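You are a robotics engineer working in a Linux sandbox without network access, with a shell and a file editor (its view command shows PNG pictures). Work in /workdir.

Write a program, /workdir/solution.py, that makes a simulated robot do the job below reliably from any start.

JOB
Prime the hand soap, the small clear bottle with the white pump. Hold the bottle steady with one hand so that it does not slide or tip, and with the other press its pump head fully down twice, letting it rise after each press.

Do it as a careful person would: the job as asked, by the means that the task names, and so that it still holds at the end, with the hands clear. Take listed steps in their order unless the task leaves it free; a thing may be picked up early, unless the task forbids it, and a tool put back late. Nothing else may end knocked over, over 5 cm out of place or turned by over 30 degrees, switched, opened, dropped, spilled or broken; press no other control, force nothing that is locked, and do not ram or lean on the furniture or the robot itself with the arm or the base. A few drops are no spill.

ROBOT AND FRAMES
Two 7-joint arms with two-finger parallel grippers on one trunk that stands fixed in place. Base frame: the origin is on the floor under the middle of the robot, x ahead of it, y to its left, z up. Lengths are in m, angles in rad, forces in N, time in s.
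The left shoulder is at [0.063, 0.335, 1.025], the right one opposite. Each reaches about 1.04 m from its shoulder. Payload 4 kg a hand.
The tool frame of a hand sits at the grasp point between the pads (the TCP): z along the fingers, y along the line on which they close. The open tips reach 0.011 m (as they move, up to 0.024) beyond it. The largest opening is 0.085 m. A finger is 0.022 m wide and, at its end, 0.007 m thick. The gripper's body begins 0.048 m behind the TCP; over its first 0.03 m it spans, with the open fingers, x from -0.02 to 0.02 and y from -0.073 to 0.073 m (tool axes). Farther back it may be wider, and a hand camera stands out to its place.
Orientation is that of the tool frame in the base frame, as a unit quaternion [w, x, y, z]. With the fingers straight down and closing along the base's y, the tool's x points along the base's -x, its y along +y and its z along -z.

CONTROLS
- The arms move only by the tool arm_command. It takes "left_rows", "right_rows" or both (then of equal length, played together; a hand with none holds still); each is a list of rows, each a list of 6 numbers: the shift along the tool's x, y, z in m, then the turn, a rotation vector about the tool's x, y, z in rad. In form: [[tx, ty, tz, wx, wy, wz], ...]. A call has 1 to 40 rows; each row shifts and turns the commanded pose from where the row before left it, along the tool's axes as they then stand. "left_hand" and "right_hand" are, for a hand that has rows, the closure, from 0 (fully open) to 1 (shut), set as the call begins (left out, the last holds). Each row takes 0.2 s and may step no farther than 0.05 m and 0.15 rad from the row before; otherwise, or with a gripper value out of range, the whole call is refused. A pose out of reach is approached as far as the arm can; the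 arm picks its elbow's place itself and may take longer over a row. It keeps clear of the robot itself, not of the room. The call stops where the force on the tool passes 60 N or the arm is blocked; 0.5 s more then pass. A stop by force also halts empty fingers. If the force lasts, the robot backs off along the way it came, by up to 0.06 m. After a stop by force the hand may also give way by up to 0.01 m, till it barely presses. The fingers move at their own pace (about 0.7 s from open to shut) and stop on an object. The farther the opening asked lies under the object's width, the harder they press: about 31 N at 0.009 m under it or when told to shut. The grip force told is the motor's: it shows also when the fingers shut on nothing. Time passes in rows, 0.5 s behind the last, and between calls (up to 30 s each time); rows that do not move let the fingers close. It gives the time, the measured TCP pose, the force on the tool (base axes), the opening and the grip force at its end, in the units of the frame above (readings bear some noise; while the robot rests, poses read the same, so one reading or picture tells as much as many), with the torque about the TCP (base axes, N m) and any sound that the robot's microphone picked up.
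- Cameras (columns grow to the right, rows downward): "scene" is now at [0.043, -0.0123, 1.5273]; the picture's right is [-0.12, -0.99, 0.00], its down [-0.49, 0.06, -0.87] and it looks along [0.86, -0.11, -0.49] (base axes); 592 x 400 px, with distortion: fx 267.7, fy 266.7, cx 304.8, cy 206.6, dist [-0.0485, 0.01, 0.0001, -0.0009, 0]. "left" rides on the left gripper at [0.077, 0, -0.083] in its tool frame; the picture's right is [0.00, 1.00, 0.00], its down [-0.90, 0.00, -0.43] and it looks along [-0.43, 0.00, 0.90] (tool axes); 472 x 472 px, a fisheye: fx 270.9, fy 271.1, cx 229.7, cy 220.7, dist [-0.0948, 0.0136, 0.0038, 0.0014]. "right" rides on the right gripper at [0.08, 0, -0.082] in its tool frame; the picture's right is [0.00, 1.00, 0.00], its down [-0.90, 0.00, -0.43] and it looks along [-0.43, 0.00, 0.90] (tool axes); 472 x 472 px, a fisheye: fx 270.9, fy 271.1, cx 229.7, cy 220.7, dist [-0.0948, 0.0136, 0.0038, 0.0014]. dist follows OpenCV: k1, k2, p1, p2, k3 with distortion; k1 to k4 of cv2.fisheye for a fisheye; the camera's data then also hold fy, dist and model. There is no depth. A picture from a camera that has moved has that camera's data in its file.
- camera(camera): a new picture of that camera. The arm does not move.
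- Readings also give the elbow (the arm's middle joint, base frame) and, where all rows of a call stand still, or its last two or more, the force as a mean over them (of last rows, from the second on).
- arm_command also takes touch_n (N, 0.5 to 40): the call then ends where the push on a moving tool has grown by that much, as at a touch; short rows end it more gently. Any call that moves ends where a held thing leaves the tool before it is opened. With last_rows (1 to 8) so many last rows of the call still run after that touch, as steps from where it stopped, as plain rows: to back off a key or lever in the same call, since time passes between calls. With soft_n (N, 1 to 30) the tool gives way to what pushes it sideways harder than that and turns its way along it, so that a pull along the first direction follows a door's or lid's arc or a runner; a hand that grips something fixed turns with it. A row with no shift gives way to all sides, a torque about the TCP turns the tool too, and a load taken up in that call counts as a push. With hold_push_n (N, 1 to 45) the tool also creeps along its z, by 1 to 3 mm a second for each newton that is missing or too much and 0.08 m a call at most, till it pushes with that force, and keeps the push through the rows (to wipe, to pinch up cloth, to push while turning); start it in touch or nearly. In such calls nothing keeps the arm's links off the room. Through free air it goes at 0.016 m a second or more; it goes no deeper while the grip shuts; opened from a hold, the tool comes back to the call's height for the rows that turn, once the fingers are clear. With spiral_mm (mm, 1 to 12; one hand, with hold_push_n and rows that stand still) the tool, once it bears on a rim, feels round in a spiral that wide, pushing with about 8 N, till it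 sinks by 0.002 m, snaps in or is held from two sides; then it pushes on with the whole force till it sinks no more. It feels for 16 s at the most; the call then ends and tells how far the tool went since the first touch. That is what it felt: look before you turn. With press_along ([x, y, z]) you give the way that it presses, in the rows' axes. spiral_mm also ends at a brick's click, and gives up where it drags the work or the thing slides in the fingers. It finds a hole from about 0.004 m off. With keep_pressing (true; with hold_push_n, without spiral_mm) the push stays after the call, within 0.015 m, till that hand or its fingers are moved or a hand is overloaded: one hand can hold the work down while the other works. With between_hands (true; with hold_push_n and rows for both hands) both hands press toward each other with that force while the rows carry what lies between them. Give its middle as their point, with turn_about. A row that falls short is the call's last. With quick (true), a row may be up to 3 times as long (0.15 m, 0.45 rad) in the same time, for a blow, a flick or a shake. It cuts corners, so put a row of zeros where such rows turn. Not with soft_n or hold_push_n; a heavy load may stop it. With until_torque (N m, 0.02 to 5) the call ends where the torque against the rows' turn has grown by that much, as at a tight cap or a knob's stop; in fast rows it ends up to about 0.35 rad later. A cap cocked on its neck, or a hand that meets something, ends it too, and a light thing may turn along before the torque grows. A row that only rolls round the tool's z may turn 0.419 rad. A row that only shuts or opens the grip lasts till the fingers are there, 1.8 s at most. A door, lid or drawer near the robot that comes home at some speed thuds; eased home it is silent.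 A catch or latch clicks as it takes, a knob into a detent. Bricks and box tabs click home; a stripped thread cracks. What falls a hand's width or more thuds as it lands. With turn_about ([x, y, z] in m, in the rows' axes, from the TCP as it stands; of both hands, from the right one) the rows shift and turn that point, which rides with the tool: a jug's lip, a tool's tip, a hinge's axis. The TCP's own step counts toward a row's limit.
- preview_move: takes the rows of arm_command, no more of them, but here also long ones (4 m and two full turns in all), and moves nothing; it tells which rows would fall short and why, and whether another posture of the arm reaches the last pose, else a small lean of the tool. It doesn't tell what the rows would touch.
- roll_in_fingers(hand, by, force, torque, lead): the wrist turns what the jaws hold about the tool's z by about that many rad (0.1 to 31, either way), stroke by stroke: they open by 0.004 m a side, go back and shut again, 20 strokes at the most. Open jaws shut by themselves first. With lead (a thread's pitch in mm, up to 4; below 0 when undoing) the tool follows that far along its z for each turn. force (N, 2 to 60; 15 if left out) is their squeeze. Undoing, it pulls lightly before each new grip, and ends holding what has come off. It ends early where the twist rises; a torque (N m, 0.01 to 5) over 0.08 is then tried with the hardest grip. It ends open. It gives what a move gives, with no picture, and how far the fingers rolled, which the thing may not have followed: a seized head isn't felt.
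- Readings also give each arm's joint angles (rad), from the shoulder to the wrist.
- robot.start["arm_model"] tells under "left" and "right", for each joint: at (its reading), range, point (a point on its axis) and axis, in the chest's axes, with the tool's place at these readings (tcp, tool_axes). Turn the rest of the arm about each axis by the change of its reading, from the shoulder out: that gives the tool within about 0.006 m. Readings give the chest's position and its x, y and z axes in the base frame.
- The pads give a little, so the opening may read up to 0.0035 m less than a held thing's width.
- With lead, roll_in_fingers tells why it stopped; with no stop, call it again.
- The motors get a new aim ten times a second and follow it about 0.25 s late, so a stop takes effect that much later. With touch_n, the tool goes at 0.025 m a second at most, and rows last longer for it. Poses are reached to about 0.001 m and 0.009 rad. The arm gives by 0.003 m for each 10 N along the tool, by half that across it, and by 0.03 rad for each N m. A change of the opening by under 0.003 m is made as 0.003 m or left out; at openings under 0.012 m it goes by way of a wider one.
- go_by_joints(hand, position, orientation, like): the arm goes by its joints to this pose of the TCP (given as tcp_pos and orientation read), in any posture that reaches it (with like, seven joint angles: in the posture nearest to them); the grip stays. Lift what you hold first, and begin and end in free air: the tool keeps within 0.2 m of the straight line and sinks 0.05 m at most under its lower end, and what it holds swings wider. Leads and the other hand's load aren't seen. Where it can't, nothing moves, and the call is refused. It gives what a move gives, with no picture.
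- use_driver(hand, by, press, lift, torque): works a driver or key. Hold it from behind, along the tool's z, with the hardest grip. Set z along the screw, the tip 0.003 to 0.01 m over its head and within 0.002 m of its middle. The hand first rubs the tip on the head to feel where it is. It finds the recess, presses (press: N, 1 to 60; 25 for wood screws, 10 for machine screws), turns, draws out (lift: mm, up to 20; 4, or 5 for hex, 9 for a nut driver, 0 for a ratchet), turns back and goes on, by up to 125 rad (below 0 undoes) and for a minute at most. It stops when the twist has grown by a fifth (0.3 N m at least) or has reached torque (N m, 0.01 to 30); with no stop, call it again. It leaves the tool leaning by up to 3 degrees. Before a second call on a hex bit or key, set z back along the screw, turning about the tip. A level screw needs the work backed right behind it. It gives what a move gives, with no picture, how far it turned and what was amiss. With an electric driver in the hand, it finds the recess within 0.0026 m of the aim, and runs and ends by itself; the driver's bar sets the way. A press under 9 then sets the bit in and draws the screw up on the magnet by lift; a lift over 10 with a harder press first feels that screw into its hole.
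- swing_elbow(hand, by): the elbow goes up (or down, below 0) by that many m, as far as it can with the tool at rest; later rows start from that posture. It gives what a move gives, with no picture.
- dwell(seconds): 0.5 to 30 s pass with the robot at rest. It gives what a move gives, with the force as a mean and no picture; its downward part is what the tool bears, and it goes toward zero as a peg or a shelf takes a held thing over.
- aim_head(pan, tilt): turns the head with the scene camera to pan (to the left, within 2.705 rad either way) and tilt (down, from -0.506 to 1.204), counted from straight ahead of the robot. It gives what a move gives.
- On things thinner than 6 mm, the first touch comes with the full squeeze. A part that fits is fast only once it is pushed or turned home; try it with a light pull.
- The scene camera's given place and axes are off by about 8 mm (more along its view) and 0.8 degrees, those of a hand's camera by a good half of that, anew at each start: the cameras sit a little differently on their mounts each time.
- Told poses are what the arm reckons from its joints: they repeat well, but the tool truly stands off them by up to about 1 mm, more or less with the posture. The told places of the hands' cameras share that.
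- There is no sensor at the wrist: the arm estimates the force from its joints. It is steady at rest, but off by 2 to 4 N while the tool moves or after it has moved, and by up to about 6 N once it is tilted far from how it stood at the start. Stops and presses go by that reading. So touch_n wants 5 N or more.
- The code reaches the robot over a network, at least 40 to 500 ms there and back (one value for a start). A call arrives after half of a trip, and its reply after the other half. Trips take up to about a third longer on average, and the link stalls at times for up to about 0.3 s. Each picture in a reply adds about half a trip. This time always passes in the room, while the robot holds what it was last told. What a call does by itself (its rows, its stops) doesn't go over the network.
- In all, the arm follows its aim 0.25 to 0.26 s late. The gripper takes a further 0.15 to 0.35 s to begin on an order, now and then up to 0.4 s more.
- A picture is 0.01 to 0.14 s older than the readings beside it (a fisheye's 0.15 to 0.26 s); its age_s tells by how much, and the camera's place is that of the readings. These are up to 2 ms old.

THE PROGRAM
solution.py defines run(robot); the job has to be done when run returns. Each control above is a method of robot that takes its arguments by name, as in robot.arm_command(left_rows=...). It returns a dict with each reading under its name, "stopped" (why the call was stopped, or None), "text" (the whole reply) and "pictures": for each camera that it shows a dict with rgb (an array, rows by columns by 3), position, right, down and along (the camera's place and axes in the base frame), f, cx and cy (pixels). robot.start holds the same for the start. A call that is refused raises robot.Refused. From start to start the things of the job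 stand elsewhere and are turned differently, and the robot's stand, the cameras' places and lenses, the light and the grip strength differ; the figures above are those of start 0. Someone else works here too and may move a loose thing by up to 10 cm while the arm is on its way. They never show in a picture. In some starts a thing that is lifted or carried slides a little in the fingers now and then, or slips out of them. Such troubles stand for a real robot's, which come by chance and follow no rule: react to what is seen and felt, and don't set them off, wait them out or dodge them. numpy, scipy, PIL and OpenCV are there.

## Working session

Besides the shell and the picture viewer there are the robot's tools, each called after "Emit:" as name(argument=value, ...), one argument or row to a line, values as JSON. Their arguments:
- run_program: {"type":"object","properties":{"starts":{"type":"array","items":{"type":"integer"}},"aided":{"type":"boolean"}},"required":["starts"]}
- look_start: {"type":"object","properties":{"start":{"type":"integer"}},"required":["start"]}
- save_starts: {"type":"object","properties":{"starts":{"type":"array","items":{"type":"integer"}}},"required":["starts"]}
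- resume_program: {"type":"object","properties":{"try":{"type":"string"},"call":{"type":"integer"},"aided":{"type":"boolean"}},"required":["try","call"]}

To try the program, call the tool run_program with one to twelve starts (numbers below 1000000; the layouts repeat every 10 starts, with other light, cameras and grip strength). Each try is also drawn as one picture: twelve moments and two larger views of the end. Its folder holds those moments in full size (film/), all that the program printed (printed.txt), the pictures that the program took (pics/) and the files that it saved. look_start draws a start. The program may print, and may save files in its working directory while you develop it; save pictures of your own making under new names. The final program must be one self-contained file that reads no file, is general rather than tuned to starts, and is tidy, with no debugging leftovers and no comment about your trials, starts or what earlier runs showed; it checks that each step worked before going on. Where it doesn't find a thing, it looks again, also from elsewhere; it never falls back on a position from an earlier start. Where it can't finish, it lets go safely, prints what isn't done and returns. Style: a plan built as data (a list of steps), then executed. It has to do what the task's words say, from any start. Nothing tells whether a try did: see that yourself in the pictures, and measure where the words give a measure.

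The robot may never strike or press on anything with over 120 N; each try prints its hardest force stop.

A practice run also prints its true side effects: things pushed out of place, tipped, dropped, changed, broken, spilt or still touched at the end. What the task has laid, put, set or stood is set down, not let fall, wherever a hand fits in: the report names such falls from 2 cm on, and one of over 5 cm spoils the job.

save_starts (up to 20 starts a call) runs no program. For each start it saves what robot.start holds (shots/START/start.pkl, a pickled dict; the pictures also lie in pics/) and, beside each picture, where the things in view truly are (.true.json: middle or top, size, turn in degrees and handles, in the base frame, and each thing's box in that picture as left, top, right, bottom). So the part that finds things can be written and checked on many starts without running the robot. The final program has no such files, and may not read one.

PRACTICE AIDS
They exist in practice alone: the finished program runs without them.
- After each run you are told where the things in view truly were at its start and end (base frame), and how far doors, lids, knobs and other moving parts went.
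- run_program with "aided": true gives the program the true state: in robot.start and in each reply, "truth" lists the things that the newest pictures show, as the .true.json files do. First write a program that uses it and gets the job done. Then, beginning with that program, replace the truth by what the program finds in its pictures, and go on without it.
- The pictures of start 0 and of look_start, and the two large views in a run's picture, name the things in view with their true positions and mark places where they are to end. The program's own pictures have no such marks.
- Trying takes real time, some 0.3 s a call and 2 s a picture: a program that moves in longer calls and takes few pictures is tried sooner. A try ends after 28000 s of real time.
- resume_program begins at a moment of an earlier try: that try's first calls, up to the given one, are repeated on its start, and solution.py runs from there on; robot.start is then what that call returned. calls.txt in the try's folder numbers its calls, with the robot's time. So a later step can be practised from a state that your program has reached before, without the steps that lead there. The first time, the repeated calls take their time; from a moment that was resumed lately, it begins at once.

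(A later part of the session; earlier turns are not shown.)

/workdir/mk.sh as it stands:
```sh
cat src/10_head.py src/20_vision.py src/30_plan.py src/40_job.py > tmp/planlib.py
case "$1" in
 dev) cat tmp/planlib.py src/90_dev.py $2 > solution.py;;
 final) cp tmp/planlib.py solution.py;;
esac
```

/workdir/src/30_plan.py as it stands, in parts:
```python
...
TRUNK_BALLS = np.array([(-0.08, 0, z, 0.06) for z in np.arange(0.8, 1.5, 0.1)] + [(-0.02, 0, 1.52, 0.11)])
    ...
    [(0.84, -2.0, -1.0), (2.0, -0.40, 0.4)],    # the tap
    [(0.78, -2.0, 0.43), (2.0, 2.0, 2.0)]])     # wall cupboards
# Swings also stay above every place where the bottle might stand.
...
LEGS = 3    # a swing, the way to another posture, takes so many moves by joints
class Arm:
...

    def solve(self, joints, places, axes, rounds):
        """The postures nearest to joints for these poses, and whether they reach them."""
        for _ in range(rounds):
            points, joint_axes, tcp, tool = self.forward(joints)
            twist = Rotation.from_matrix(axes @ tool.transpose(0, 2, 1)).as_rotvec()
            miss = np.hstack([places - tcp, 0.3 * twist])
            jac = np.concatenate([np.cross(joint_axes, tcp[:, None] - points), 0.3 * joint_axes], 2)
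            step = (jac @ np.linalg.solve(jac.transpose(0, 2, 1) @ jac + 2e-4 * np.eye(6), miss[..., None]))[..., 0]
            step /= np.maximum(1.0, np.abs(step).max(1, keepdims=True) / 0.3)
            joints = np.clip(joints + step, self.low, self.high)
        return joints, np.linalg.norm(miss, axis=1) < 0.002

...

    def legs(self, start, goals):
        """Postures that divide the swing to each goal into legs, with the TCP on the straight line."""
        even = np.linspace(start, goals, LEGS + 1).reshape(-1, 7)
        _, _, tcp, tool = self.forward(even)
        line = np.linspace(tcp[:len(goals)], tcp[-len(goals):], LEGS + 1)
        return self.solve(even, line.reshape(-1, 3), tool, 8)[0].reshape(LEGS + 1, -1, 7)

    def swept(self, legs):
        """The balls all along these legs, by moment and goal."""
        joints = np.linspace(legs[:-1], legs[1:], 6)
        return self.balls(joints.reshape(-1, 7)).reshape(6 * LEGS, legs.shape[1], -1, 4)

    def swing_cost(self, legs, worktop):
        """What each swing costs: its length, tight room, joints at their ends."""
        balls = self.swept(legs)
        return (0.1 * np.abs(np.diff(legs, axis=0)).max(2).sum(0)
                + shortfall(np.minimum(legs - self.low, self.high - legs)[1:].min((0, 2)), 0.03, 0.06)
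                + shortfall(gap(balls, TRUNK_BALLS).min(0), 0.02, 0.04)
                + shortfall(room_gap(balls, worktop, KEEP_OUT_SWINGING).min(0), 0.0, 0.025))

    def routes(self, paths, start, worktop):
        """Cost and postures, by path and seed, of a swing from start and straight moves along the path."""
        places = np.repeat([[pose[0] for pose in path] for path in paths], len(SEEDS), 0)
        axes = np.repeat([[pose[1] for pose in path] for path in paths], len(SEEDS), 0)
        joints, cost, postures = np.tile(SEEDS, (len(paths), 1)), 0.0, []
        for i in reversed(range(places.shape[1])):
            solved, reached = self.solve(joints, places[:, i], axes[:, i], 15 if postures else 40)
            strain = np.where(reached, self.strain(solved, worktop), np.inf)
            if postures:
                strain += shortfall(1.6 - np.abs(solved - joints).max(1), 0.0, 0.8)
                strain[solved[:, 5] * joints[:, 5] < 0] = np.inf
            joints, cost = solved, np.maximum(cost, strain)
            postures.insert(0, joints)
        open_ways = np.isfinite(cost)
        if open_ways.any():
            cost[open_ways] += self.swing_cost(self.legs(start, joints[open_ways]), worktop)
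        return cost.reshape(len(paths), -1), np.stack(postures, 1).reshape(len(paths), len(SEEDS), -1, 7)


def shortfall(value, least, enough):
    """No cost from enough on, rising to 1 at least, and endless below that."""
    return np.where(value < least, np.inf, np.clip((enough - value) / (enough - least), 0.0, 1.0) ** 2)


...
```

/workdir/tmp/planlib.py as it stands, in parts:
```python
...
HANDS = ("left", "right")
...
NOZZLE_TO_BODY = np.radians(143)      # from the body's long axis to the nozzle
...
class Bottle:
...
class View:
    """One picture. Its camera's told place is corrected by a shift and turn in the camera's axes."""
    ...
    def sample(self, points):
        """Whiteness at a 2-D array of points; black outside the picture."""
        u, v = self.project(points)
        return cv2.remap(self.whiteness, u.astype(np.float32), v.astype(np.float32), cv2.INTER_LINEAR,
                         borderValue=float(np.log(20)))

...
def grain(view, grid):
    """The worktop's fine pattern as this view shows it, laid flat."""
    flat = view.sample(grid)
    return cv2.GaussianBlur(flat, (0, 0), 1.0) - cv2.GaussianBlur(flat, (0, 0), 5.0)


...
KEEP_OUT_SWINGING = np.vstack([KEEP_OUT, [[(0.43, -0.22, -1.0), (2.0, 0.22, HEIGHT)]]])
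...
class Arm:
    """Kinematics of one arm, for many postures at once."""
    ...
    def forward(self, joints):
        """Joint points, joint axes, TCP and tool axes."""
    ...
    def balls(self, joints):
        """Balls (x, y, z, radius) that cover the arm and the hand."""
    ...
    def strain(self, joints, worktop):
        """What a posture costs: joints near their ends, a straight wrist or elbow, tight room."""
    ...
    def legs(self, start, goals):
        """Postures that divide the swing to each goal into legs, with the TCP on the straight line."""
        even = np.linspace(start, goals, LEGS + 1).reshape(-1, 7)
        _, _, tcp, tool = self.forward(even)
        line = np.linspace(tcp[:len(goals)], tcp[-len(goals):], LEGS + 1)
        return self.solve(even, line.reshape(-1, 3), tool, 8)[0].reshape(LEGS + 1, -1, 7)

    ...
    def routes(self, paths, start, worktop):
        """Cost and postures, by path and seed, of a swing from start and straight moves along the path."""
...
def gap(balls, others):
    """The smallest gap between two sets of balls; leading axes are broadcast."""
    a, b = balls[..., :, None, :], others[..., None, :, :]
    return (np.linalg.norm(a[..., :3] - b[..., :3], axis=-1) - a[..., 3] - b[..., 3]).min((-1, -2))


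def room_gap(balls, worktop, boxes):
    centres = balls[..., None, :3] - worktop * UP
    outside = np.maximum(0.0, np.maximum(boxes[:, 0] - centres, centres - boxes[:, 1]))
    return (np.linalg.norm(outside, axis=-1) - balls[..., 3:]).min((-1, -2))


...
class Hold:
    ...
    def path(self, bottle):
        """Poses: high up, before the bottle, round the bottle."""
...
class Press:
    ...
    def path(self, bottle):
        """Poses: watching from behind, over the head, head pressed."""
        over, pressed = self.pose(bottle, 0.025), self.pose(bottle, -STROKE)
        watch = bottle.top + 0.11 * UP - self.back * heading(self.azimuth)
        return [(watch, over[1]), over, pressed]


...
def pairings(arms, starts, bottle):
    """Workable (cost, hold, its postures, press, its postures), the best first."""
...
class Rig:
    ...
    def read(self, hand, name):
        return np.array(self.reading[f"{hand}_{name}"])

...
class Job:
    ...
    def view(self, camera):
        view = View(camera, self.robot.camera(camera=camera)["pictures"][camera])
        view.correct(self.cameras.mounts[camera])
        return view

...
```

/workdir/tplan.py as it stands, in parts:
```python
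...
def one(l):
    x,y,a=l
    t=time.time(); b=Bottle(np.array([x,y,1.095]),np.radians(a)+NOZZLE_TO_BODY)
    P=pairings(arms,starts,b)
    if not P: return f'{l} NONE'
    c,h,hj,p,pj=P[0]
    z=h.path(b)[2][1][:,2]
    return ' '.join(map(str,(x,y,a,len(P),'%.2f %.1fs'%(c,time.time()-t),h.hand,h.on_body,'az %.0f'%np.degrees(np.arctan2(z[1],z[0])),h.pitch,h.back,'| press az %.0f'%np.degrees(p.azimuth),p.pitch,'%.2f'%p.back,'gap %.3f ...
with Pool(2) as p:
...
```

```bash
cd /workdir; cut -c1-190 runs/005_start26/log.txt
```

```text
find the bottle
   go_ left t3.6 None [0.3863 0.127  1.2532] F [0.3, -0.2, 0.3] w 0.0851 0.0 q [ 0.36  0.05 -0.    1.19 -0.25  1.7   1.99] dq 0.08
   go_ left t5.8 None [0.4032 0.1837 1.2491] F [0.2, -1.3, -2.3] w 0.0851 0.0 q [ 0.03 -0.19  0.04  1.57 -0.52  1.36  1.54] dq 0.04
   go_ left t8.2 None [0.4201 0.2396 1.2466] F [0.2, -1.4, -4.4] w 0.0851 0.1 q [-0.27 -0.43 -0.01  1.96 -0.78  0.96  1.  ] dq 0.02
   go_ right t10.4 None [ 0.367  -0.1899  1.2526] F [1.2, 0.3, -0.5] w 0.0851 0.0 q [ 0.28 -0.07  0.1   1.31 -0.26  1.7   2.13] dq 0.10
   go_ right t12.8 None [ 0.3935 -0.2145  1.2496] F [-1.0, -1.7, -0.9] w 0.0851 0.1 q [ 0.   -0.24  0.1   1.62 -0.52  1.38  1.61] dq 0.06
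   go_ right t15.5 None [ 0.4201 -0.2397  1.247 ] F [0.3, -2.4, 0.2] w 0.0851 0.1 q [-0.28 -0.42 -0.01  1.95 -0.77  0.97  1.  ] dq 0.02
     fit [ 0.8732 -0.1055  1.095 ] yaw 73.6 [0.36 0.46 0.07]
  = 2.3s cpu (array([ 0.8732, -0.1055,  1.095 ]), 'yaw 74') worktop 0.9094 1283
bring both hands near
   go_ left t27.0 None [0.5208 0.1511 1.2322] F [0.2, -0.8, -3.3] w 0.0851 0.0 q [-0.25 -0.2  -0.33  1.94 -0.96  0.53  1.25] dq 0.01
   go_ left t30.1 None [0.6229 0.0634 1.2193] F [0.4, -1.4, -1.7] w 0.0851 0.1 q [-0.63  0.28 -1.18  1.84 -0.8  -0.07  1.24] dq 0.05
   go_ left t32.2 None [ 0.7237 -0.0245  1.2043] F [0.4, -1.1, -1.5] w 0.0851 0.0 q [-0.14  0.63 -1.05  1.57 -0.99 -0.48  1.42] dq 0.09
   preview left every row is in reach
   go_ right t37.2 None [ 0.5573 -0.2309  1.2323] F [2.9, -3.5, -2.2] w 0.0851 0.0 q [-1.15 -0.46 -1.12  2.25  0.27 -0.4  -0.21] dq 0.06
   REFUSED go_by_joints it found no way there; nothing moved
   go_ left t38.5 None [ 0.7234 -0.0244  1.2046] F [0.0, 0.2, -2.9] w 0.0851 0.0 q [-0.12  0.6  -1.    1.57 -0.98 -0.45  1.37] dq 0.08
   go_ left t39.4 None [ 0.7234 -0.0241  1.2051] F [0.5, -0.6, -2.6] w 0.0851 0.1 q [-0.14  0.61 -1.03  1.57 -0.99 -0.46  1.4 ] dq 0.09
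   go_ left t40.4 None [ 0.7234 -0.0242  1.2046] F [0.1, -0.6, -3.3] w 0.0851 0.0 q [-0.14  0.63 -1.05  1.57 -0.99 -0.48  1.42] dq 0.09
   preview left every row is in reach
   REFUSED go_by_joints it found no way there; nothing moved
   go_ left t41.9 None [ 0.7234 -0.0242  1.2048] F [0.9, -0.8, -3.4] w 0.0851 0.1 q [-0.13  0.61 -1.01  1.57 -0.98 -0.45  1.39] dq 0.07
   go_ left t42.8 None [ 0.7234 -0.0242  1.2049] F [0.7, -0.8, -3.3] w 0.0851 0.1 q [-0.13  0.61 -1.01  1.57 -0.98 -0.45  1.39] dq 0.10
   go_ left t43.8 None [ 0.7235 -0.0241  1.2049] F [0.5, -1.1, -3.4] w 0.0851 0.0 q [-0.14  0.62 -1.04  1.57 -0.99 -0.47  1.41] dq 0.10
   preview left every row is in reach
   REFUSED go_by_joints it found no way there; nothing moved
   go_ left t45.2 None [ 0.7237 -0.0238  1.2047] F [-0.3, -0.1, -2.5] w 0.0851 0.0 q [-0.13  0.61 -1.    1.57 -0.98 -0.45  1.38] dq 0.07
   go_ left t46.2 None [ 0.7239 -0.0237  1.2044] F [-0.3, 0.0, -2.4] w 0.0851 0.0 q [-0.13  0.61 -1.    1.57 -0.98 -0.45  1.38] dq 0.10
   go_ left t47.2 None [ 0.7233 -0.0243  1.205 ] F [1.0, -2.1, -2.6] w 0.0851 0.1 q [-0.14  0.63 -1.05  1.57 -0.99 -0.48  1.42] dq 0.09
   preview left every row is in reach
   REFUSED go_by_joints it found no way there; nothing moved
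   go_ left t48.6 None [ 0.7233 -0.0243  1.205 ] F [0.3, -2.6, -3.3] w 0.0851 0.1 q [-0.13  0.61 -1.01  1.57 -0.98 -0.46  1.39] dq 0.07
   go_ left t49.6 None [ 0.7233 -0.0243  1.2051] F [0.3, -2.5, -3.2] w 0.0851 0.0 q [-0.13  0.61 -1.01  1.57 -0.98 -0.46  1.39] dq 0.10
   go_ left t50.6 None [ 0.7234 -0.0242  1.205 ] F [0.0, -3.0, -3.2] w 0.0851 0.1 q [-0.14  0.62 -1.04  1.57 -0.99 -0.47  1.41] dq 0.10
   preview left every row is in reach
   REFUSED go_by_joints it found no way there; nothing moved
   go_ left t53.9 None [ 0.753  -0.0234  1.2049] F [0.7, -0.9, -3.3] w 0.0851 0.0 q [ 0.21  0.49 -0.25  1.39 -1.23  0.18  1.36] dq 0.01
   go_ left t55.3 None [ 0.7823 -0.0227  1.205 ] F [1.7, -1.1, -2.7] w 0.0851 0.0 q [ 0.01  0.63 -0.46  1.26 -1.23  0.34  1.52] dq 0.03
   go_ left t57.4 None [ 0.8118 -0.0199  1.2054] F [0.6, 0.7, -3.1] w 0.0851 0.1 q [ 0.01  0.77 -0.34  1.15 -1.57  0.64  1.95] dq 0.01
   preview left every row is in reach
   go_ right t59.8 None [ 0.6226 -0.2123  1.2226] F [5.0, -3.3, 0.3] w 0.0851 0.2 q [-1.52 -0.3  -1.62  2.06 -0.17 -0.31  0.07] dq 0.01
   go_ right t65.6 None [ 0.6868 -0.1918  1.2134] F [0.5, -3.1, 0.6] w 0.0851 0.0 q [ 0.44  0.14  0.21  1.76  0.42  0.09 -0.39] dq 0.01
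   go_ right t69.4 None [ 0.7523 -0.1723  1.2048] F [3.0, -2.1, 0.2] w 0.0851 0.1 q [-0.01  0.41 -0.15  1.23 -0.42  0.68  0.62] dq 0.02
   preview right every row is in reach
  = 5.0s cpu (array([ 0.8732, -0.1055,  1.095 ]), 'yaw 74') worktop 0.9094 1283
   Hold(hand='left', on_body=False, turn=np.float64(-0.9475005074118488), pitch=0.1, back=0.09, cost=4.0) Press(hand='right', azimuth=np.float64(0.5006194627628744), pitch=0.65, back=0.138, 
shut the pressing hand
   arm right t72.7 None [ 0.752  -0.1722  1.2049] F [3.1, -2.2, 0.3] w 0.0 23.1 q [-0.01  0.41 -0.15  1.23 -0.42  0.68  0.62] 
  = 0.0s cpu (array([ 0.8732, -0.1055,  1.095 ]), 'yaw 74') worktop 0.9094 1283
measure the bottle's place
     fit [ 0.8739 -0.1061  1.0925] yaw 80.6 [0.25 0.58]
   arm left t75.8 None [ 0.812  -0.02    1.2049] F [0.8, -0.4, -2.0] w 0.0851 0.1 q [ 0.01  0.77 -0.34  1.15 -1.57  0.64  1.95] 
   arm right t78.3 None [ 0.752  -0.1722  1.2049] F [3.1, -2.1, 0.3] w 0.0847 0.1 q [-0.01  0.41 -0.15  1.23 -0.42  0.68  0.62] 
find the bottle
   go_ left t80.4 None [0.6812 0.0669 1.2183] F [1.7, -0.7, -2.0] w 0.0851 0.0 q [-0.15  0.38 -0.3   1.59 -1.48  0.7   1.9 ] dq 0.02
   go_ left t82.5 None [0.5508 0.1537 1.2318] F [-0.1, -0.8, -2.5] w 0.0851 0.1 q [-0.25 -0.04 -0.19  1.86 -1.2   0.78  1.53] dq 0.07
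   go_ left t84.9 None [0.4198 0.24   1.2451] F [0.6, -2.3, -2.4] w 0.0851 0.0 q [-0.3  -0.43 -0.03  1.96 -0.78  0.96  1.01] dq 0.01
   go_ right t86.6 None [ 0.6409 -0.1954  1.2187] F [1.6, -1.3, 0.0] w 0.0847 0.0 q [ 0.    0.12 -0.08  1.56 -0.49  0.65  0.72] dq 0.05
   go_ right t88.4 None [ 0.5305 -0.2172  1.2313] F [2.7, -3.0, -0.6] w 0.0847 0.1 q [ 0.16 -0.16  0.11  1.81 -0.49  0.67  0.74] dq 0.01
   go_ right t90.0 None [ 0.4197 -0.2397  1.2444] F [1.4, -2.0, 1.2] w 0.0847 0.0 q [ 0.24 -0.46  0.22  1.97 -0.46  0.78  0.69] dq 0.01
     fit [ 0.8728 -0.0994  1.1009] yaw 73.0 [0.3  0.49 0.15]
  = 2.1s cpu (array([ 0.8728, -0.0994,  1.1009]), 'yaw 73') worktop 0.9079 1272
bring both hands near
   go_ left t102.6 None [0.5252 0.1501 1.2331] F [-0.5, -1.2, -3.2] w 0.0851 0.0 q [-0.09  0.01 -0.55  1.46  0.19  1.02 -0.04] dq 0.02
   go_ left t104.9 None [0.631  0.0618 1.2221] F [-1.1, -1.9, -3.2] w 0.0851 0.1 q [ 0.15  0.3  -0.61  1.31  0.67  0.92 -0.39] dq 0.03
   go_ left t107.3 None [ 0.7372 -0.0267  1.211 ] F [-0.4, 0.1, -2.4] w 0.0851 0.1 q [-0.03  0.59 -0.92  1.3   1.2   0.5  -0.83] dq 0.06
   preview left every row is in reach
   go_ right t113.1 None [ 0.557  -0.2282  1.2336] F [1.8, -1.2, -1.5] w 0.0847 0.1 q [-0.23 -0.04 -0.72  2.32 -0.72 -0.83  0.75] dq 0.10
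   REFUSED go_by_joints it found no way there; nothing moved
   go_ left t114.3 None [ 0.7372 -0.0276  1.2099] F [0.2, -1.2, -2.9] w 0.0851 0.0 q [-0.02  0.59 -0.92  1.3   1.2   0.49 -0.84] dq 0.02
   go_ left t115.3 None [ 0.7372 -0.0266  1.211 ] F [-0.3, -1.5, -3.9] w 0.0851 0.0 q [-0.03  0.59 -0.92  1.3   1.2   0.49 -0.83] dq 0.04
   go_ left t116.2 None [ 0.7372 -0.0267  1.2108] F [-0.5, -1.7, -3.8] w 0.0851 0.2 q [-0.03  0.59 -0.92  1.3   1.2   0.49 -0.83] dq 0.06
   preview left every row is in reach
   REFUSED go_by_joints it found no way there; nothing moved
   go_ left t117.6 None [ 0.7372 -0.0267  1.2108] F [-0.5, -1.7, -3.8] w 0.0851 0.0 q [-0.03  0.59 -0.92  1.3   1.2   0.49 -0.83] dq 0.02
   go_ left t118.5 None [ 0.7372 -0.0267  1.2108] F [-0.5, -1.7, -3.8] w 0.0851 0.1 q [-0.03  0.59 -0.92  1.3   1.2   0.49 -0.83] dq 0.04
   go_ left t119.4 None [ 0.7372 -0.0267  1.2108] F [-0.4, -1.6, -3.9] w 0.0851 0.0 q [-0.03  0.59 -0.92  1.3   1.2   0.49 -0.83] dq 0.06
   preview left every row is in reach
   REFUSED go_by_joints it found no way there; nothing moved
   go_ left t120.8 None [ 0.7372 -0.0267  1.2108] F [-0.5, -1.6, -4.0] w 0.0851 0.0 q [-0.03  0.59 -0.92  1.3   1.2   0.49 -0.83] dq 0.02
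   go_ left t121.7 None [ 0.7372 -0.0267  1.2108] F [-0.5, -1.9, -3.8] w 0.0851 0.0 q [-0.03  0.59 -0.92  1.3   1.2   0.49 -0.83] dq 0.04
   go_ left t122.6 None [ 0.7372 -0.0267  1.2108] F [-0.6, -1.7, -3.8] w 0.0851 0.1 q [-0.03  0.59 -0.92  1.3   1.2   0.49 -0.83] dq 0.06
   preview left every row is in reach
   REFUSED go_by_joints it found no way there; nothing moved
   go_ left t124.0 None [ 0.7372 -0.0267  1.2108] F [-0.4, -1.8, -3.8] w 0.0851 0.0 q [-0.03  0.59 -0.92  1.3   1.2   0.49 -0.83] dq 0.02
   go_ left t125.0 None [ 0.7372 -0.0267  1.2108] F [-0.4, -1.7, -3.9] w 0.0851 0.0 q [-0.03  0.59 -0.92  1.3   1.2   0.49 -0.83] dq 0.04
   go_ left t125.9 None [ 0.7372 -0.0267  1.2108] F [-0.5, -1.8, -3.7] w 0.0851 0.0 q [-0.03  0.59 -0.92  1.3   1.2   0.49 -0.83] dq 0.06
   preview left every row is in reach
   REFUSED go_by_joints it found no way there; nothing moved
   go_ left t127.3 None [ 0.7372 -0.0267  1.2108] F [-0.5, -1.8, -4.0] w 0.0851 0.1 q [-0.03  0.59 -0.92  1.3   1.2   0.49 -0.83] dq 0.02
   go_ left t128.3 None [ 0.7372 -0.0267  1.2108] F [-0.4, -1.7, -3.6] w 0.0851 0.1 q [-0.03  0.59 -0.92  1.3   1.2   0.49 -0.83] dq 0.04
   go_ left t129.2 None [ 0.7372 -0.0267  1.2108] F [-0.5, -1.6, -3.8] w 0.0851 0.0 q [-0.03  0.59 -0.92  1.3   1.2   0.49 -0.83] dq 0.06
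   preview left every row is in reach
   go_ right t136.0 None [ 0.6423 -0.2139  1.226 ] F [0.3, -1.8, -3.5] w 0.0847 0.0 q [ 0.21  0.05 -0.06  1.74 -2.7  -0.34  2.65] dq 0.04
   go_ right t141.3 None [ 0.727  -0.1996  1.2183] F [1.9, -3.1, 1.8] w 0.0847 0.1 q [ 0.02  0.3   0.09  1.51 -1.17  0.63  1.11] dq 0.02
   go_ right t144.3 None [ 0.8127 -0.1852  1.2107] F [1.1, -1.6, 1.1] w 0.0847 0.1 q [-0.03  0.75  0.32  1.13 -1.77  1.27  1.83] dq 0.05
   preview right every row is in reach
  = 4.9s cpu (array([ 0.8728, -0.0994,  1.1009]), 'yaw 73') worktop 0.9079 1272
   Hold(hand='right', on_body=False, turn=np.float64(0.957762729109605), pitch=0.1, back=0.09, cost=4.0) Press(hand='left', azimuth=np.float64(-0.491835548859489), pitch=0.45, back=0.154, co
shut the pressing hand
   arm left t147.2 None [ 0.737  -0.0265  1.2109] F [0.3, -2.5, -3.1] w 0.0 23.1 q [-0.02  0.59 -0.91  1.31  1.21  0.48 -0.86] 
  = 0.0s cpu (array([ 0.8728, -0.0994,  1.1009]), 'yaw 73') worktop 0.9079 1272
measure the bottle's place
     fit [ 0.8743 -0.1028  1.0982] yaw 77.3 [0.62 0.45]
  = 0.8s cpu (array([ 0.8743, -0.1028,  1.0982]), 'yaw 77') worktop 0.9086 1489
lower the holding hand
   arm right t151.9 None [ 0.815  -0.1843  1.1541] F [0.8, -2.0, 3.9] w 0.0847 0.0 q [-0.04  0.81  0.29  1.21 -1.81  1.27  1.97] 
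     fit [ 0.8739 -0.1028  1.0983] yaw 77.0 [0.61 0.44]
   arm right t156.0 None [ 0.817  -0.1831  1.0984] F [3.5, -0.6, 2.6] w 0.0847 0.1 q [-0.04  0.88  0.28  1.26 -1.87  1.29  2.1 ] 
     fit [ 0.8739 -0.103   1.0982] yaw 73.6 [0.59 0.41]
  = 0.3s cpu (array([ 0.8739, -0.103 ,  1.0982]), 'yaw 77') worktop 0.9086 1489
reach round the bottle
   arm right t159.8 None [ 0.8431 -0.1459  1.0786] F [1.8, -3.9, 0.0] w 0.0847 0.1 q [ 0.01  0.95  0.26  1.18 -1.9   1.22  2.09] 
     fit [ 0.8738 -0.1031  1.098 ] yaw 73.5 [0.6 0.4]
   arm right t163.5 None [ 0.869  -0.1093  1.0583] F [0.9, -3.6, 0.3] w 0.0847 0.0 q [ 0.06  1.02  0.24  1.07 -1.92  1.15  2.07] 
     fit [ 0.874  -0.1033  1.0981] yaw 72.9 [0.61 0.43]
  = 0.3s cpu (array([ 0.874 , -0.1033,  1.0982]), 'yaw 77') worktop 0.9086 1489
grip the bottle
   arm right t165.5 None [ 0.869  -0.1094  1.0584] F [0.8, -3.6, 0.4] w 0.0847 0.1 q [ 0.06  1.02  0.24  1.07 -1.92  1.15  2.07] 
   arm right t168.0 None [ 0.869  -0.1095  1.0585] F [1.3, -3.3, 0.6] w 0.0337 24.8 q [ 0.06  1.02  0.24  1.07 -1.92  1.15  2.07] 
     fit [ 0.8709 -0.1012  1.0983] yaw 74.6 [0.56 0.43]
  = 0.1s cpu (array([ 0.8709, -0.1012,  1.0982]), 'yaw 77') worktop 0.9086 1489
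bring the finger over the pump
   arm left t176.0 None [ 0.8563 -0.0933  1.1377] F [-0.2, -1.1, -2.4] w 0.0 23.2 q [ 0.2   0.96 -0.86  0.84  1.24  0.53 -0.65] 
  = 0.0s cpu (array([ 0.8709, -0.1012,  1.0982]), 'yaw 77') worktop 0.9086 1489
press the pump a first time
   arm left t178.0 None [ 0.8562 -0.0931  1.1268] F [-0.3, -1.1, -2.3] w 0.0 23.5 q [ 0.2   0.96 -0.83  0.86  1.26  0.5  -0.69] 
   arm left t180.1 None [ 0.8564 -0.0929  1.1117] F [0.7, -0.7, 1.7] w 0.0 18.5 q [ 0.21  0.96 -0.78  0.91  1.3   0.45 -0.77] 
   arm left t181.6 None [ 0.8563 -0.0933  1.1093] F [-0.2, -0.7, 3.7] w 0.0 19.5 q [ 0.21  0.95 -0.77  0.92  1.31  0.44 -0.79] 
   arm left t182.9 None [ 0.8563 -0.0933  1.1069] F [-0.8, -1.3, 7.4] w 0.0 19.0 q [ 0.21  0.95 -0.75  0.93  1.32  0.42 -0.81] 
   arm left t184.4 None [ 0.8563 -0.0934  1.1046] F [-1.6, -0.9, 9.1] w 0.0 18.8 q [ 0.21  0.95 -0.74  0.94  1.33  0.41 -0.83] 
   arm left t185.7 None [ 0.8562 -0.0934  1.1042] F [-1.8, -0.8, 13.4] w 0.0 19.1 q [ 0.22  0.94 -0.72  0.95  1.35  0.39 -0.86] 
     likeness -0.02
  = 0.0s cpu (array([ 0.8709, -0.1012,  1.0982]), 'yaw 77') worktop 0.9086 1489
let it rise
   arm left t188.3 None [ 0.856  -0.0931  1.1388] F [0.8, -1.3, -3.1] w 0.0 23.2 q [ 0.21  0.96 -0.86  0.83  1.24  0.54 -0.64] 
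     likeness 0.99
  = 0.0s cpu (array([ 0.8709, -0.1012,  1.0982]), 'yaw 77') worktop 0.9086 1489
press the pump a second time
   arm left t192.0 None [ 0.8559 -0.0932  1.127 ] F [0.8, -1.4, -3.4] w 0.0 23.2 q [ 0.2   0.96 -0.84  0.86  1.25  0.51 -0.68] 
   arm left t194.1 None [ 0.8565 -0.0929  1.1118] F [0.8, -2.0, 3.6] w 0.0 19.1 q [ 0.21  0.96 -0.78  0.91  1.3   0.45 -0.77] 
   arm left t195.6 None [ 0.8567 -0.0931  1.1093] F [-0.8, -2.5, 4.1] w 0.0 18.9 q [ 0.21  0.95 -0.77  0.92  1.31  0.44 -0.79] 
   arm left t196.9 None [ 0.8568 -0.0928  1.107 ] F [-0.1, -2.0, 8.4] w 0.0 19.1 q [ 0.21  0.95 -0.75  0.93  1.32  0.42 -0.81] 
   arm left t198.4 None [ 0.8564 -0.0929  1.1045] F [-0.8, -1.1, 9.0] w 0.0 19.0 q [ 0.21  0.95 -0.74  0.94  1.33  0.4  -0.84] 
   arm left t199.7 None [ 0.8564 -0.0929  1.1043] F [-1.2, -0.3, 11.9] w 0.0 19.1 q [ 0.22  0.94 -0.72  0.94  1.34  0.39 -0.86] 
     likeness -0.01
  = 0.0s cpu (array([ 0.8709, -0.1012,  1.0982]), 'yaw 77') worktop 0.9086 1489
let it rise again
   arm left t202.3 None [ 0.8565 -0.0936  1.1392] F [0.0, -1.3, -3.7] w 0.0 23.0 q [ 0.21  0.96 -0.86  0.83  1.23  0.54 -0.63] 
     likeness 0.99
  = 0.0s cpu (array([ 0.8709, -0.1012,  1.0982]), 'yaw 77') worktop 0.9086 1489
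let go and move clear
   arm left t205.6 None [ 0.8565 -0.0935  1.1393] F [0.2, -1.2, -3.8] w 0.0 22.8 q [ 0.21  0.96 -0.86  0.83  1.23  0.54 -0.63] 
   arm left t206.9 None [ 0.8565 -0.0935  1.1393] F [0.3, -1.5, -3.7] w 0.0 22.9 q [ 0.21  0.96 -0.86  0.83  1.23  0.54 -0.63] 
   arm left t209.6 None [ 0.7375 -0.0266  1.2118] F [0.1, -1.8, -3.5] w 0.0 23.2 q [-0.02  0.58 -0.9   1.3   1.18  0.48 -0.84] 
   arm left t212.1 None [ 0.7375 -0.0266  1.2117] F [0.2, -1.7, -3.5] w 0.0851 0.0 q [-0.02  0.58 -0.9   1.3   1.18  0.48 -0.84] 
   arm right t214.8 None [ 0.8693 -0.1103  1.0585] F [2.2, -3.7, 2.8] w 0.0851 0.0 q [ 0.05  1.03  0.24  1.07 -1.93  1.15  2.08] 
   arm right t216.1 None [ 0.8693 -0.1103  1.0585] F [2.2, -3.6, 2.8] w 0.0851 0.0 q [ 0.05  1.03  0.24  1.07 -1.93  1.15  2.08] 
   arm right t217.8 None [ 0.8427 -0.1461  1.0784] F [1.3, -2.6, 0.6] w 0.0851 0.1 q [ 0.01  0.95  0.27  1.18 -1.91  1.23  2.1 ] 
   arm right t219.5 None [ 0.8171 -0.1824  1.0983] F [3.9, -1.8, 1.2] w 0.0851 0.1 q [-0.04  0.88  0.28  1.26 -1.87  1.29  2.1 ] 
   arm right t221.2 None [ 0.8149 -0.1838  1.155 ] F [2.6, -2.5, -0.7] w 0.0851 0.0 q [-0.04  0.81  0.28  1.21 -1.82  1.27  1.98] 
   arm right t222.9 None [ 0.8122 -0.1851  1.2109] F [3.1, -2.0, 1.9] w 0.0851 0.0 q [-0.03  0.75  0.32  1.14 -1.78  1.27  1.84] 
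  = 0.0s cpu (array([ 0.8709, -0.1012,  1.0982]), 'yaw 77') worktop 0.9086 1489
check that the bottle stands
     fit [ 0.8748 -0.103   1.0982] yaw 77.8 [0.44 0.63]
  = 0.5s cpu (array([ 0.8709, -0.1012,  1.0982]), 'yaw 77') worktop 0.9086 1489
```

View /workdir/runs/005_start20/film.png

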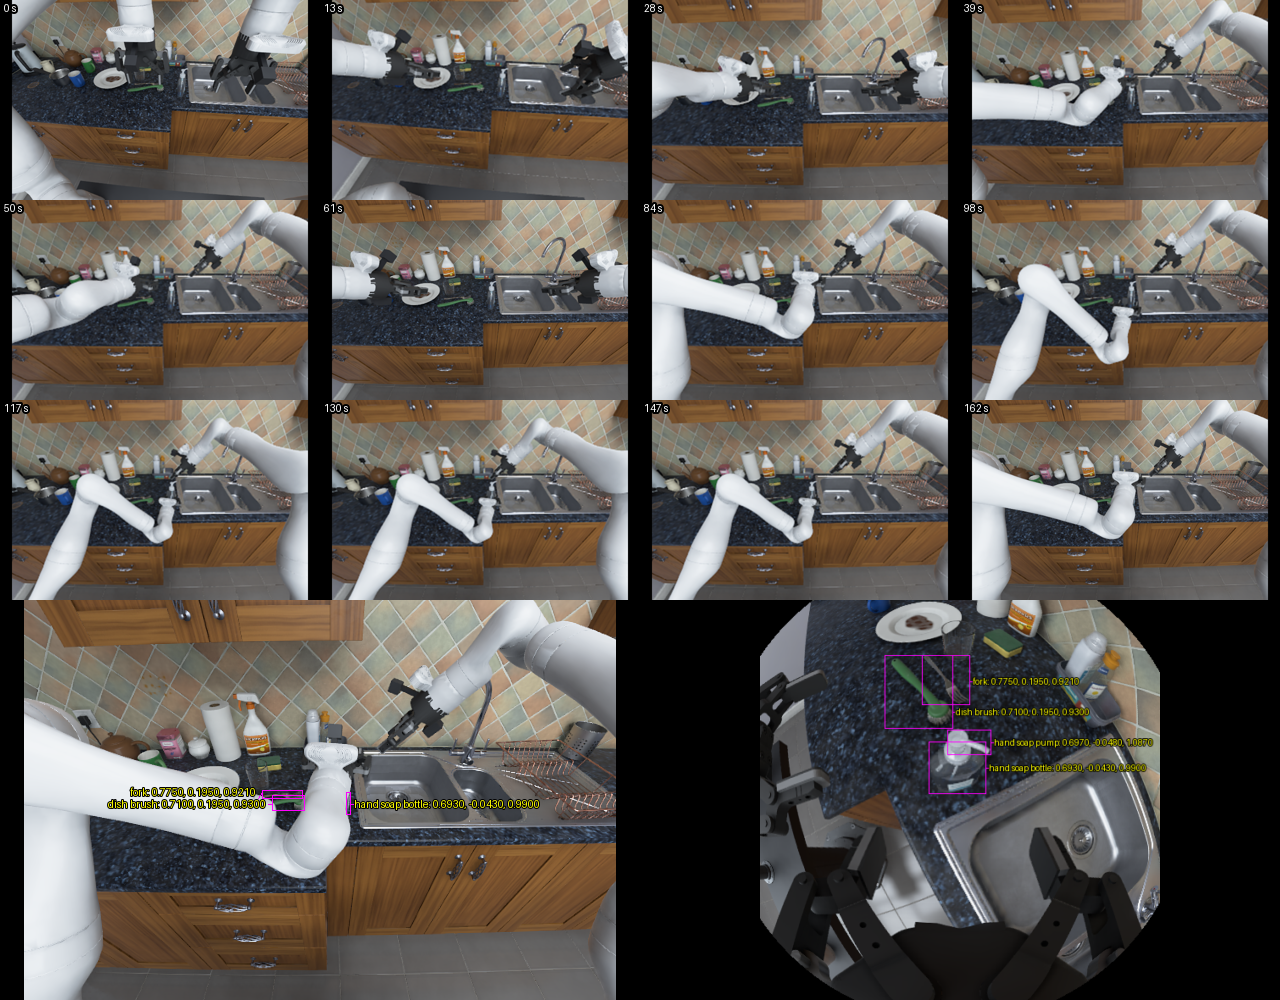

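```bash
cd /workdir; python - <<'EOF'
p='src/20_vision.py'; s=open(p).read()
s=s.replace('''    """The worktop's fine pattern as this view shows it, laid flat."""
    flat = view.sample(grid)''','''    """The worktop's fine pattern as this view shows it from its told place, laid flat."""
    flat = View(view.camera, view.picture).sample(grid)''')
open(p,'w').write(s)
EOF
sh mk.sh; cat > t3.py <<'EOF'
import sys,pickle,time,re; sys.path.insert(0,'tmp')
from planlib import *
np.set_printoptions(precision=2,suppress=True,linewidth=200)
s=pickle.load(open('shots/6/start.pkl','rb'))
arms={h:Arm(s,h) for h in HANDS}
now={h:np.array([-0.28,-0.42,-0.01,1.95,-0.77,0.97,1.]) for h in HANDS}
b=Bottle(np.array([0.8732,-0.1055,1.095]),np.radians(73.6)+NOZZLE_TO_BODY)
P=pairings(arms,now,b)
c,h,hj,p,pj=P[0]; print(c,h,p)
a=arms['right']; legs=a.legs(now['right'],hj[:1]); print(legs[:,0])
for i in range(3):
    J=np.linspace(legs[i,0],legs[i+1,0],9); _,_,tcp,tool=a.forward(J); line=np.linspace(tcp[0],tcp[-1],9)
    print(i,'stray',np.linalg.norm(tcp-line,axis=1).max(),'sink',line[:,2].min()-tcp[:,2].min(),'gap other',gap(a.balls(J),arms['left'].balls(pj[:1])).min(), 'room',np.array([room_gap(a.balls(J),.91,KEEP_OUT_SWINGING[i:i+1]).min() for i in range(5)]))
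    print(tool[-1].T)
seen=[]
for c,h,hj,p,pj in P:
    if h not in seen: seen.append(h); print('%.2f'%c,h,hj[0],hj[2])
# all seeds for the body hold
hold=P[0][1]; cost,J=a.routes([hold.path(b)],now['right'],.91)
for c,j in zip(cost[0],J[0]): print('%.2f'%c,j[0],j[2], a.strain(j,.91))
EOF
python t3.py
```

```text
3.5071331287239147 Hold(hand='right', on_body=True, turn=-0.08, pitch=0.12, back=0.11, cost=0.8800000000000001) Press(hand='left', azimuth=np.float64(-0.4974388715569704), pitch=0.25, back=0.17, cost=np.float64(0.665))
[[-0.28 -0.42 -0.01  1.95 -0.77  0.97  1.  ]
 [-0.96 -0.28 -1.25  2.09  1.94  0.47 -2.14]
 [-0.    0.6  -0.09  2.11  0.22 -1.57  0.21]
 [-0.26  1.07 -0.04  0.45  1.73 -1.46 -1.64]]
0 stray 0.1884054025650712 sink 0.08718032855310898 gap other 0.16190083804317812 room [0.18 0.47 0.28 0.2  0.09]
[[ 0.14  0.16  0.98]
 [-0.19 -0.97  0.18]
 [ 0.97 -0.21 -0.1 ]]
1 stray 0.1669396736060908 sink 0.07365764502829175 gap other 0.02957094275243016 room [0.09 0.33 0.2  0.12 0.02]
[[-0.46  0.13  0.88]
 [ 0.18 -0.96  0.23]
 [ 0.87  0.26  0.42]]
2 stray 0.1107168591150251 sink 0.0 gap other 0.08834774975849755 room [0.09 0.38 0.02 0.   0.02]
[[ 0.04  0.11  0.99]
 [ 0.93 -0.36 -0.  ]
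 [ 0.36  0.93 -0.12]]
3.51 Hold(hand='right', on_body=True, turn=-0.08, pitch=0.12, back=0.11, cost=0.8800000000000001) [-0.26  1.07 -0.04  0.45  1.73 -1.46 -1.64] [-0.12  1.31 -0.07  0.59  1.67 -1.26 -1.27]
3.90 Hold(hand='right', on_body=True, turn=-0.08, pitch=0.2, back=0.11, cost=0.64) [-0.36  1.19 -1.12  0.31  2.87 -1.34 -1.87] [-0.3   1.44 -1.13  0.55  2.87 -1.   -1.57]
4.28 Hold(hand='right', on_body=True, turn=-0.08, pitch=0.2, back=0.08, cost=0.88) [-0.33  1.19 -1.11  0.28  2.87 -1.34 -1.88] [-0.3   1.44 -1.13  0.55  2.87 -1.   -1.57]
4.72 Hold(hand='right', on_body=True, turn=-0.08, pitch=0.2, back=0.05, cost=1.12) [-0.29  1.2  -1.1   0.23  2.88 -1.34 -1.89] [-0.3   1.44 -1.13  0.55  2.87 -1.   -1.57]
5.44 Hold(hand='left', on_body=False, turn=np.float64(-0.9474388715569704), pitch=0.1, back=0.09, cost=4.0) [ 0.01  0.76 -0.33  1.15 -1.59  0.64  1.96] [ 0.16  1.1  -0.31  0.94 -1.77  0.59  2.22]
5.66 Hold(hand='right', on_body=False, turn=np.float64(0.9458386818191609), pitch=0.1, back=0.09, cost=4.0) [-0.29  0.75 -0.2   1.15 -1.5   1.04  1.88] [-0.15  1.04 -0.24  1.08 -1.64  0.91  2.16]
5.69 Hold(hand='right', on_body=False, turn=np.float64(0.720838681819161), pitch=0.1, back=0.09, cost=4.0) [-0.26  0.59 -0.27  1.47 -1.8   0.74  2.16] [-0.1   0.93 -0.25  1.34 -2.07  0.73  2.52]
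5.69 Hold(hand='left', on_body=False, turn=np.float64(-0.7224388715569704), pitch=0.1, back=0.09, cost=4.0) [ 0.15  0.64 -0.27  1.38 -2.24  0.42  2.48] [ 0.3   1.   -0.15  1.13 -2.45  0.52  2.69]
5.84 Hold(hand='left', on_body=False, turn=np.float64(-0.4974388715569704), pitch=0.1, back=0.09, cost=4.0) [ 0.08  0.69 -0.71  1.45 -0.46 -0.45  0.84] [ 0.17  1.09 -0.71  1.18 -0.2  -0.54  0.79]
5.97 Hold(hand='right', on_body=False, turn=np.float64(0.27083868181916093), pitch=0.1, back=0.09, cost=4.0) [-0.41  0.67 -1.1   1.72 -0.53 -0.66  1.02] [-0.24  1.08 -0.99  1.52 -0.21 -0.78  0.98]
6.01 Hold(hand='right', on_body=False, turn=np.float64(0.4958386818191609), pitch=0.1, back=0.09, cost=4.0) [ 0.36  0.47  0.43  1.69 -2.29  0.75  2.28] [ 0.37  0.87  0.42  1.51 -2.59  0.87  2.47]
6.04 Hold(hand='left', on_body=False, turn=np.float64(-0.27243887155697044), pitch=0.1, back=0.09, cost=4.0) [ 0.16  0.83 -1.    1.37 -0.8  -0.91  1.32] [ 0.24  1.18 -0.9   1.12 -0.49 -0.84  1.18]
6.56 Hold(hand='left', on_body=False, turn=np.float64(-1.1724388715569705), pitch=0.1, back=0.09, cost=4.0) [ 0.02  0.96 -0.2   0.72 -1.35  1.01  1.63] [ 0.16  1.26 -0.21  0.55 -1.41  0.9   1.78]
6.74 Hold(hand='right', on_body=False, turn=np.float64(1.170838681819161), pitch=0.1, back=0.09, cost=4.0) [-0.28  1.02 -0.17  0.59 -1.33  1.35  1.59] [-0.15  1.21 -0.2   0.66 -1.39  1.19  1.84]
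7.31 Hold(hand='right', on_body=False, turn=np.float64(0.045838681819160954), pitch=0.1, back=0.09, cost=4.0) [ 0.09  0.52 -0.57  1.66 -0.84 -0.8   0.92] [ 0.11  0.92 -0.52  1.48 -0.53 -0.9   0.74]
7.42 Hold(hand='left', on_body=False, turn=np.float64(-0.04743887155697035), pitch=0.1, back=0.09, cost=4.0) [ 0.42  0.89 -0.88  1.15  2.2   1.16 -1.74] [ 0.43  1.2  -0.77  0.94  2.41  1.02 -1.89]
inf [-0.42  1.31 -1.73  0.42  0.27  1.24  1.2 ] [-0.32  1.61 -1.71  0.57  0.31  0.97  1.44] [0.77  inf  inf]
inf [-0.35  1.11 -0.57  0.43  2.22 -1.34 -1.68] [-0.23  1.36 -0.6   0.58  2.17 -1.1  -1.33] [0.59 0.24 0.69]
1.84 [-0.35  1.11 -0.55  0.44 -0.94  1.35  1.46] [-0.23  1.36 -0.58  0.58 -0.99  1.11  1.82] [0.58 0.24 0.68]
inf [-0.33  1.1  -0.4   0.44  2.06 -1.37 -1.66] [-0.2   1.34 -0.44  0.58  2.01 -1.15 -1.3 ] [0.58 0.21 0.63]
inf [-0.41  1.18 -1.05  0.43  2.69 -1.27 -1.77] [-0.3   1.45 -1.07  0.57  2.69 -1.   -1.46] [0.62 0.47 0.98]
inf [-0.42  1.28 -1.58  0.42  0.11  1.24  1.24] [-0.32  1.58 -1.57  0.57  0.15  0.97  1.49] [0.72 1.02  inf]
inf [-0.42  1.25 -1.42  0.42 -0.06  1.24  1.28] [-0.32  1.54 -1.42  0.57 -0.04  0.97  1.55] [0.68 0.82 1.33]
inf [-0.3   1.08 -0.24  0.44  1.91 -1.41 -1.65] [-0.17  1.32 -0.27  0.58  1.86 -1.2  -1.28] [0.58 0.19 0.59]
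inf [-0.28  1.08 -0.16  0.45 -1.3   1.43  1.5 ] [-0.15  1.32 -0.19  0.59 -1.37  1.22  1.87] [0.57 0.18 0.57]
1.76 [-0.26  1.07 -0.04  0.45  1.73 -1.46 -1.64] [-0.12  1.31 -0.07  0.59  1.67 -1.26 -1.27] [0.57 0.17 0.56]
inf [-0.42  1.24 -1.37  0.42  3.03 -1.24 -1.85] [-0.32  1.53 -1.38  0.57  3.05 -0.97 -1.57] [inf inf inf]
inf [-0.4   1.36 -2.02  0.43  0.59  1.27  1.13] [-0.3   1.68 -2.    0.57  0.65  1.01  1.34] [0.88  inf  inf]
inf [-0.41  1.19 -1.07  0.43 -0.43  1.26  1.37] [-0.31  1.46 -1.09  0.57 -0.43  1.    1.68] [0.62 0.49 1.  ]
inf [-0.21  1.07  0.22  0.45  1.5  -1.52 -1.63] [-0.05  1.3   0.18  0.6   1.44 -1.34 -1.27] [0.56 0.17 0.55]
inf [-0.19  1.07  0.31  0.46 -1.72  1.54  1.51] [-0.03  1.31  0.28  0.6  -1.79  1.37  1.87] [0.55 0.17 0.55]
inf [-0.17  1.08  0.42  0.46  1.32 -1.56 -1.64] [-0.    1.31  0.38  0.6   1.26 -1.4  -1.28] [0.55 0.18 0.56]
inf [-0.42  1.24 -1.37  0.42  3.03 -1.24 -1.85] [-0.32  1.53 -1.38  0.57  3.05 -0.97 -1.57] [inf inf inf]
inf [-0.35  1.11 -0.56  0.43  2.21 -1.34 -1.68] [-0.23  1.36 -0.59  0.58  2.17 -1.1  -1.33] [0.59 0.24 0.68]
```

```bash
cd /workdir; python - <<'EOF'
p='src/30_plan.py'; s=open(p).read()
s=s.replace('''    def solve(self, joints, places, axes, rounds):
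        """The postures nearest to joints for these poses, and whether they reach them."""''','''    def solve(self, joints, places, axes, rounds, lever=0.3):
        """The postures nearest to joints for these poses, and whether they reach them.

        A turn of one radian counts like a shift of lever metres."""''')
s=s.replace("0.3 * twist","lever * twist").replace("0.3 * joint_axes","lever * joint_axes")
a=s.index('    def legs('); b=s.index('    def routes(')
s=s[:a]+'''    def legs(self, start, goals):
        """Postures that divide the swing to each goal into legs, with the TCP on the straight line."""
        even = np.linspace(start, goals, LEGS + 1).reshape(-1, 7)
        _, _, tcp, tool = self.forward(even)
        line = np.linspace(tcp[:len(goals)], tcp[-len(goals):], LEGS + 1)
        return self.solve(even, line.reshape(-1, 3), tool, 8, lever=0.0)[0].reshape(LEGS + 1, -1, 7)

    def swept(self, legs):
        """The balls all along these legs, by moment and goal."""
        joints = np.linspace(legs[:-1], legs[1:], 6)
        return self.balls(joints.reshape(-1, 7)).reshape(6 * LEGS, legs.shape[1], -1, 4)

    def swing_cost(self, legs, worktop):
        """What each swing costs: its length, sagging fingertips, joints at their ends, tight room."""
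        balls = self.swept(legs)
        sag = balls[[0, -1], :, -1, 2].min(0) - balls[:, :, -1, 2].min(0)
        return (0.15 * np.abs(np.diff(legs, axis=0)).max(2).sum(0)
                + shortfall(0.04 - sag, 0.0, 0.01)
                + shortfall(np.minimum(legs - self.low, self.high - legs)[1:].min((0, 2)), 0.03, 0.06)
                + shortfall(gap(balls, TRUNK_BALLS).min(0), 0.02, 0.04)
                + shortfall(room_gap(balls, worktop, KEEP_OUT_SWINGING).min(0), 0.0, 0.025))

'''+s[b:]
s=s.replace("[(0.78, -2.0, 0.43), (2.0, 2.0, 2.0)]])     # wall cupboards","[(0.78, -0.22, 0.43), (2.0, 2.0, 2.0)]])    # the wall cupboard")
open(p,'w').write(s)
EOF
sh mk.sh; sed -i 's/,hj\[0\],pj\[0\])))/,hj[0],pj[0],"legs %.1f %.1f"%tuple(np.abs(np.diff(arms[w.hand].legs(starts[w.hand],j[:1]),axis=0)).max() for w,j in ((h,hj),(p,pj))))))/' tplan.py; python tplan.py
```

```text
left 0.22 [-0.29 -0.43 -0.02  1.94 -0.78  0.98  1.  ]
left 0.23 [-0.48 -0.43 -0.11  1.94 -0.86  1.05  1.08]
left 0.26 [ 0.23 -0.46  0.22  1.95 -0.46  0.8   0.69]
left 0.27 [ 0.32 -0.47  0.26  1.95 -0.38  0.78  0.62]
right 0.28 [ 0.23 -0.45  0.22  1.95 -0.46  0.8   0.69]
right 0.29 [-0.29 -0.43 -0.02  1.94 -0.78  0.98  1.  ]
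right 0.29 [ 0.32 -0.47  0.26  1.95 -0.38  0.78  0.62]
right 0.33 [ 0.57 -0.5   0.35  1.95 -0.15  0.74  0.39]
0.693 -0.042 170 1133 1.37 6.1s left True az -10 0.12 0.11 | press az 63 0.9 0.12 gap 0.034 [ 0.13  0.55 -1.17  1.9  -1.   -1.34  1.1 ] [ 0.01  0.45 -0.01  0.98 -0.59  1.39  1.1 ] legs 0.9 0.4
0.538 0.096 -130 1307 1.43 5.4s right True az 50 0.2 0.05 | press az -52 0.9 0.12 gap 0.039 [-0.3   0.04 -0.82  2.15  0.75 -0.5  -0.58] [ 0.01 -0.06  0.05  1.62 -0.57  1.21  1.06] legs 0.5 0.1
0.651 -0.039 29 1241 1.49 6.0s right True az 29 0.2 0.05 | press az -58 0.9 0.12 gap 0.030 [-0.57  0.1  -1.01  2.12  0.12 -0.4  -0.02] [-0.    0.33 -0.37  1.19 -0.33  1.13  0.76] legs 0.4 0.3
0.601 0.062 155 561 2.74 5.5s left True az -25 0.33 0.05 | press az 88 0.65 0.14 gap 0.035 [-1.55  0.21 -2.17  2.13  2.1   0.28 -2.01] [-0.07  0.54 -0.17  1.03 -0.83  1.49  1.49] legs 1.0 0.4
0.85 0.051 15 385 1.88 5.2s right True az 15 0.12 0.11 | press az -58 0.25 0.17 gap 0.026 [ 0.02  0.71 -1.02  1.58 -0.81 -0.91  1.21] [-0.31  0.66 -0.17  1.18 -1.31  1.13  1.74] legs 0.6 0.4
0.634 -0.033 -138 1538 1.30 5.5s right True az 42 0.2 0.05 | press az -59 0.9 0.12 gap 0.038 [-0.61  0.13 -0.81  2.08  1.06 -0.59 -0.76] [-0.04  0.29 -0.4   1.25 -0.34  1.12  0.78] legs 0.5 0.2
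0.874 -0.104 74 264 2.66 4.5s right True az 69 0.12 0.11 | press az -28 0.45 0.15 gap 0.050 [-0.19  1.09  0.31  0.42 -1.72  1.54  1.48] [-0.04  0.62 -0.97  1.31 -1.85 -0.51  2.24] legs 0.7 0.6
0.604 0.091 72 2934 0.57 6.0s right True az 72 0.2 0.11 | press az -37 0.9 0.12 gap 0.044 [-0.2   0.37 -0.35  1.73 -1.5   1.03  2.04] [-0.08 -0.03 -0.24  1.59 -0.36  1.    0.6 ] legs 0.5 0.1
0.691 -0.045 105 1955 0.51 5.8s left True az -75 0.2 0.11 | press az 24 0.9 0.12 gap 0.038 [-0.21  0.59 -0.26  1.35 -1.33  1.2   1.88] [ 0.12  0.18 -0.37  1.38  0.11  0.93 -0.08] legs 0.3 0.3
0.622 0.087 100 4044 0.54 6.2s left True az -80 0.2 0.11 | press az 37 0.9 0.12 gap 0.047 [-0.46  0.58 -0.21  1.37 -1.24  1.56  1.94] [ 0.26  0.21 -0.48  1.35  0.17  0.94 -0.11] legs 0.4 0.3
0.5 0 0 1364 1.78 5.7s right True az 0 0.2 0.08 | press az -89 0.9 0.12 gap 0.031 [ 0.82  0.25 -0.77  1.97 -1.6  -1.56  0.99] [-0.14  0.31 -0.27  1.21 -0.58  1.54  1.43] legs 0.9 0.3
0.95 0 90 14 6.87 3.8s left False az -34 0.1 0.09 | press az 46 0.25 0.22 gap 0.018 [ 0.04  0.7  -0.27  1.27 -2.15  0.38  2.4 ] [-0.18  0.59 -0.17  1.29 -1.41  0.79  1.75] legs 0.5 0.4
0.85 0.05 100 186 5.48 4.4s right False az 52 0.1 0.09 | press az -33 0.65 0.14 gap 0.019 [-0.09  0.66 -0.34  1.35 -1.71  0.67  2.1 ] [ 0.05  0.39 -0.15  1.25 -0.42  0.67  0.62] legs 0.5 0.3
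0.45 0.15 10 849 2.29 4.9s right True az 10 0.2 0.08 | press az -77 0.9 0.12 gap 0.030 [ 1.05  0.44 -0.76  1.74 -1.49 -1.63  1.07] [-0.38  0.07 -0.01  1.49 -0.67  1.67  1.68] legs 1.0 0.2
0.97 -0.15 0 1 10.33 3.8s left False az -28 0.1 0.09 | press az 50 0.25 0.17 gap 0.018 [ 0.25  0.9  -0.58  0.96 -0.8  -0.25  1.22] [-0.14  0.88  0.45  0.78 -1.66  1.32  1.53] legs 0.5 0.5
```

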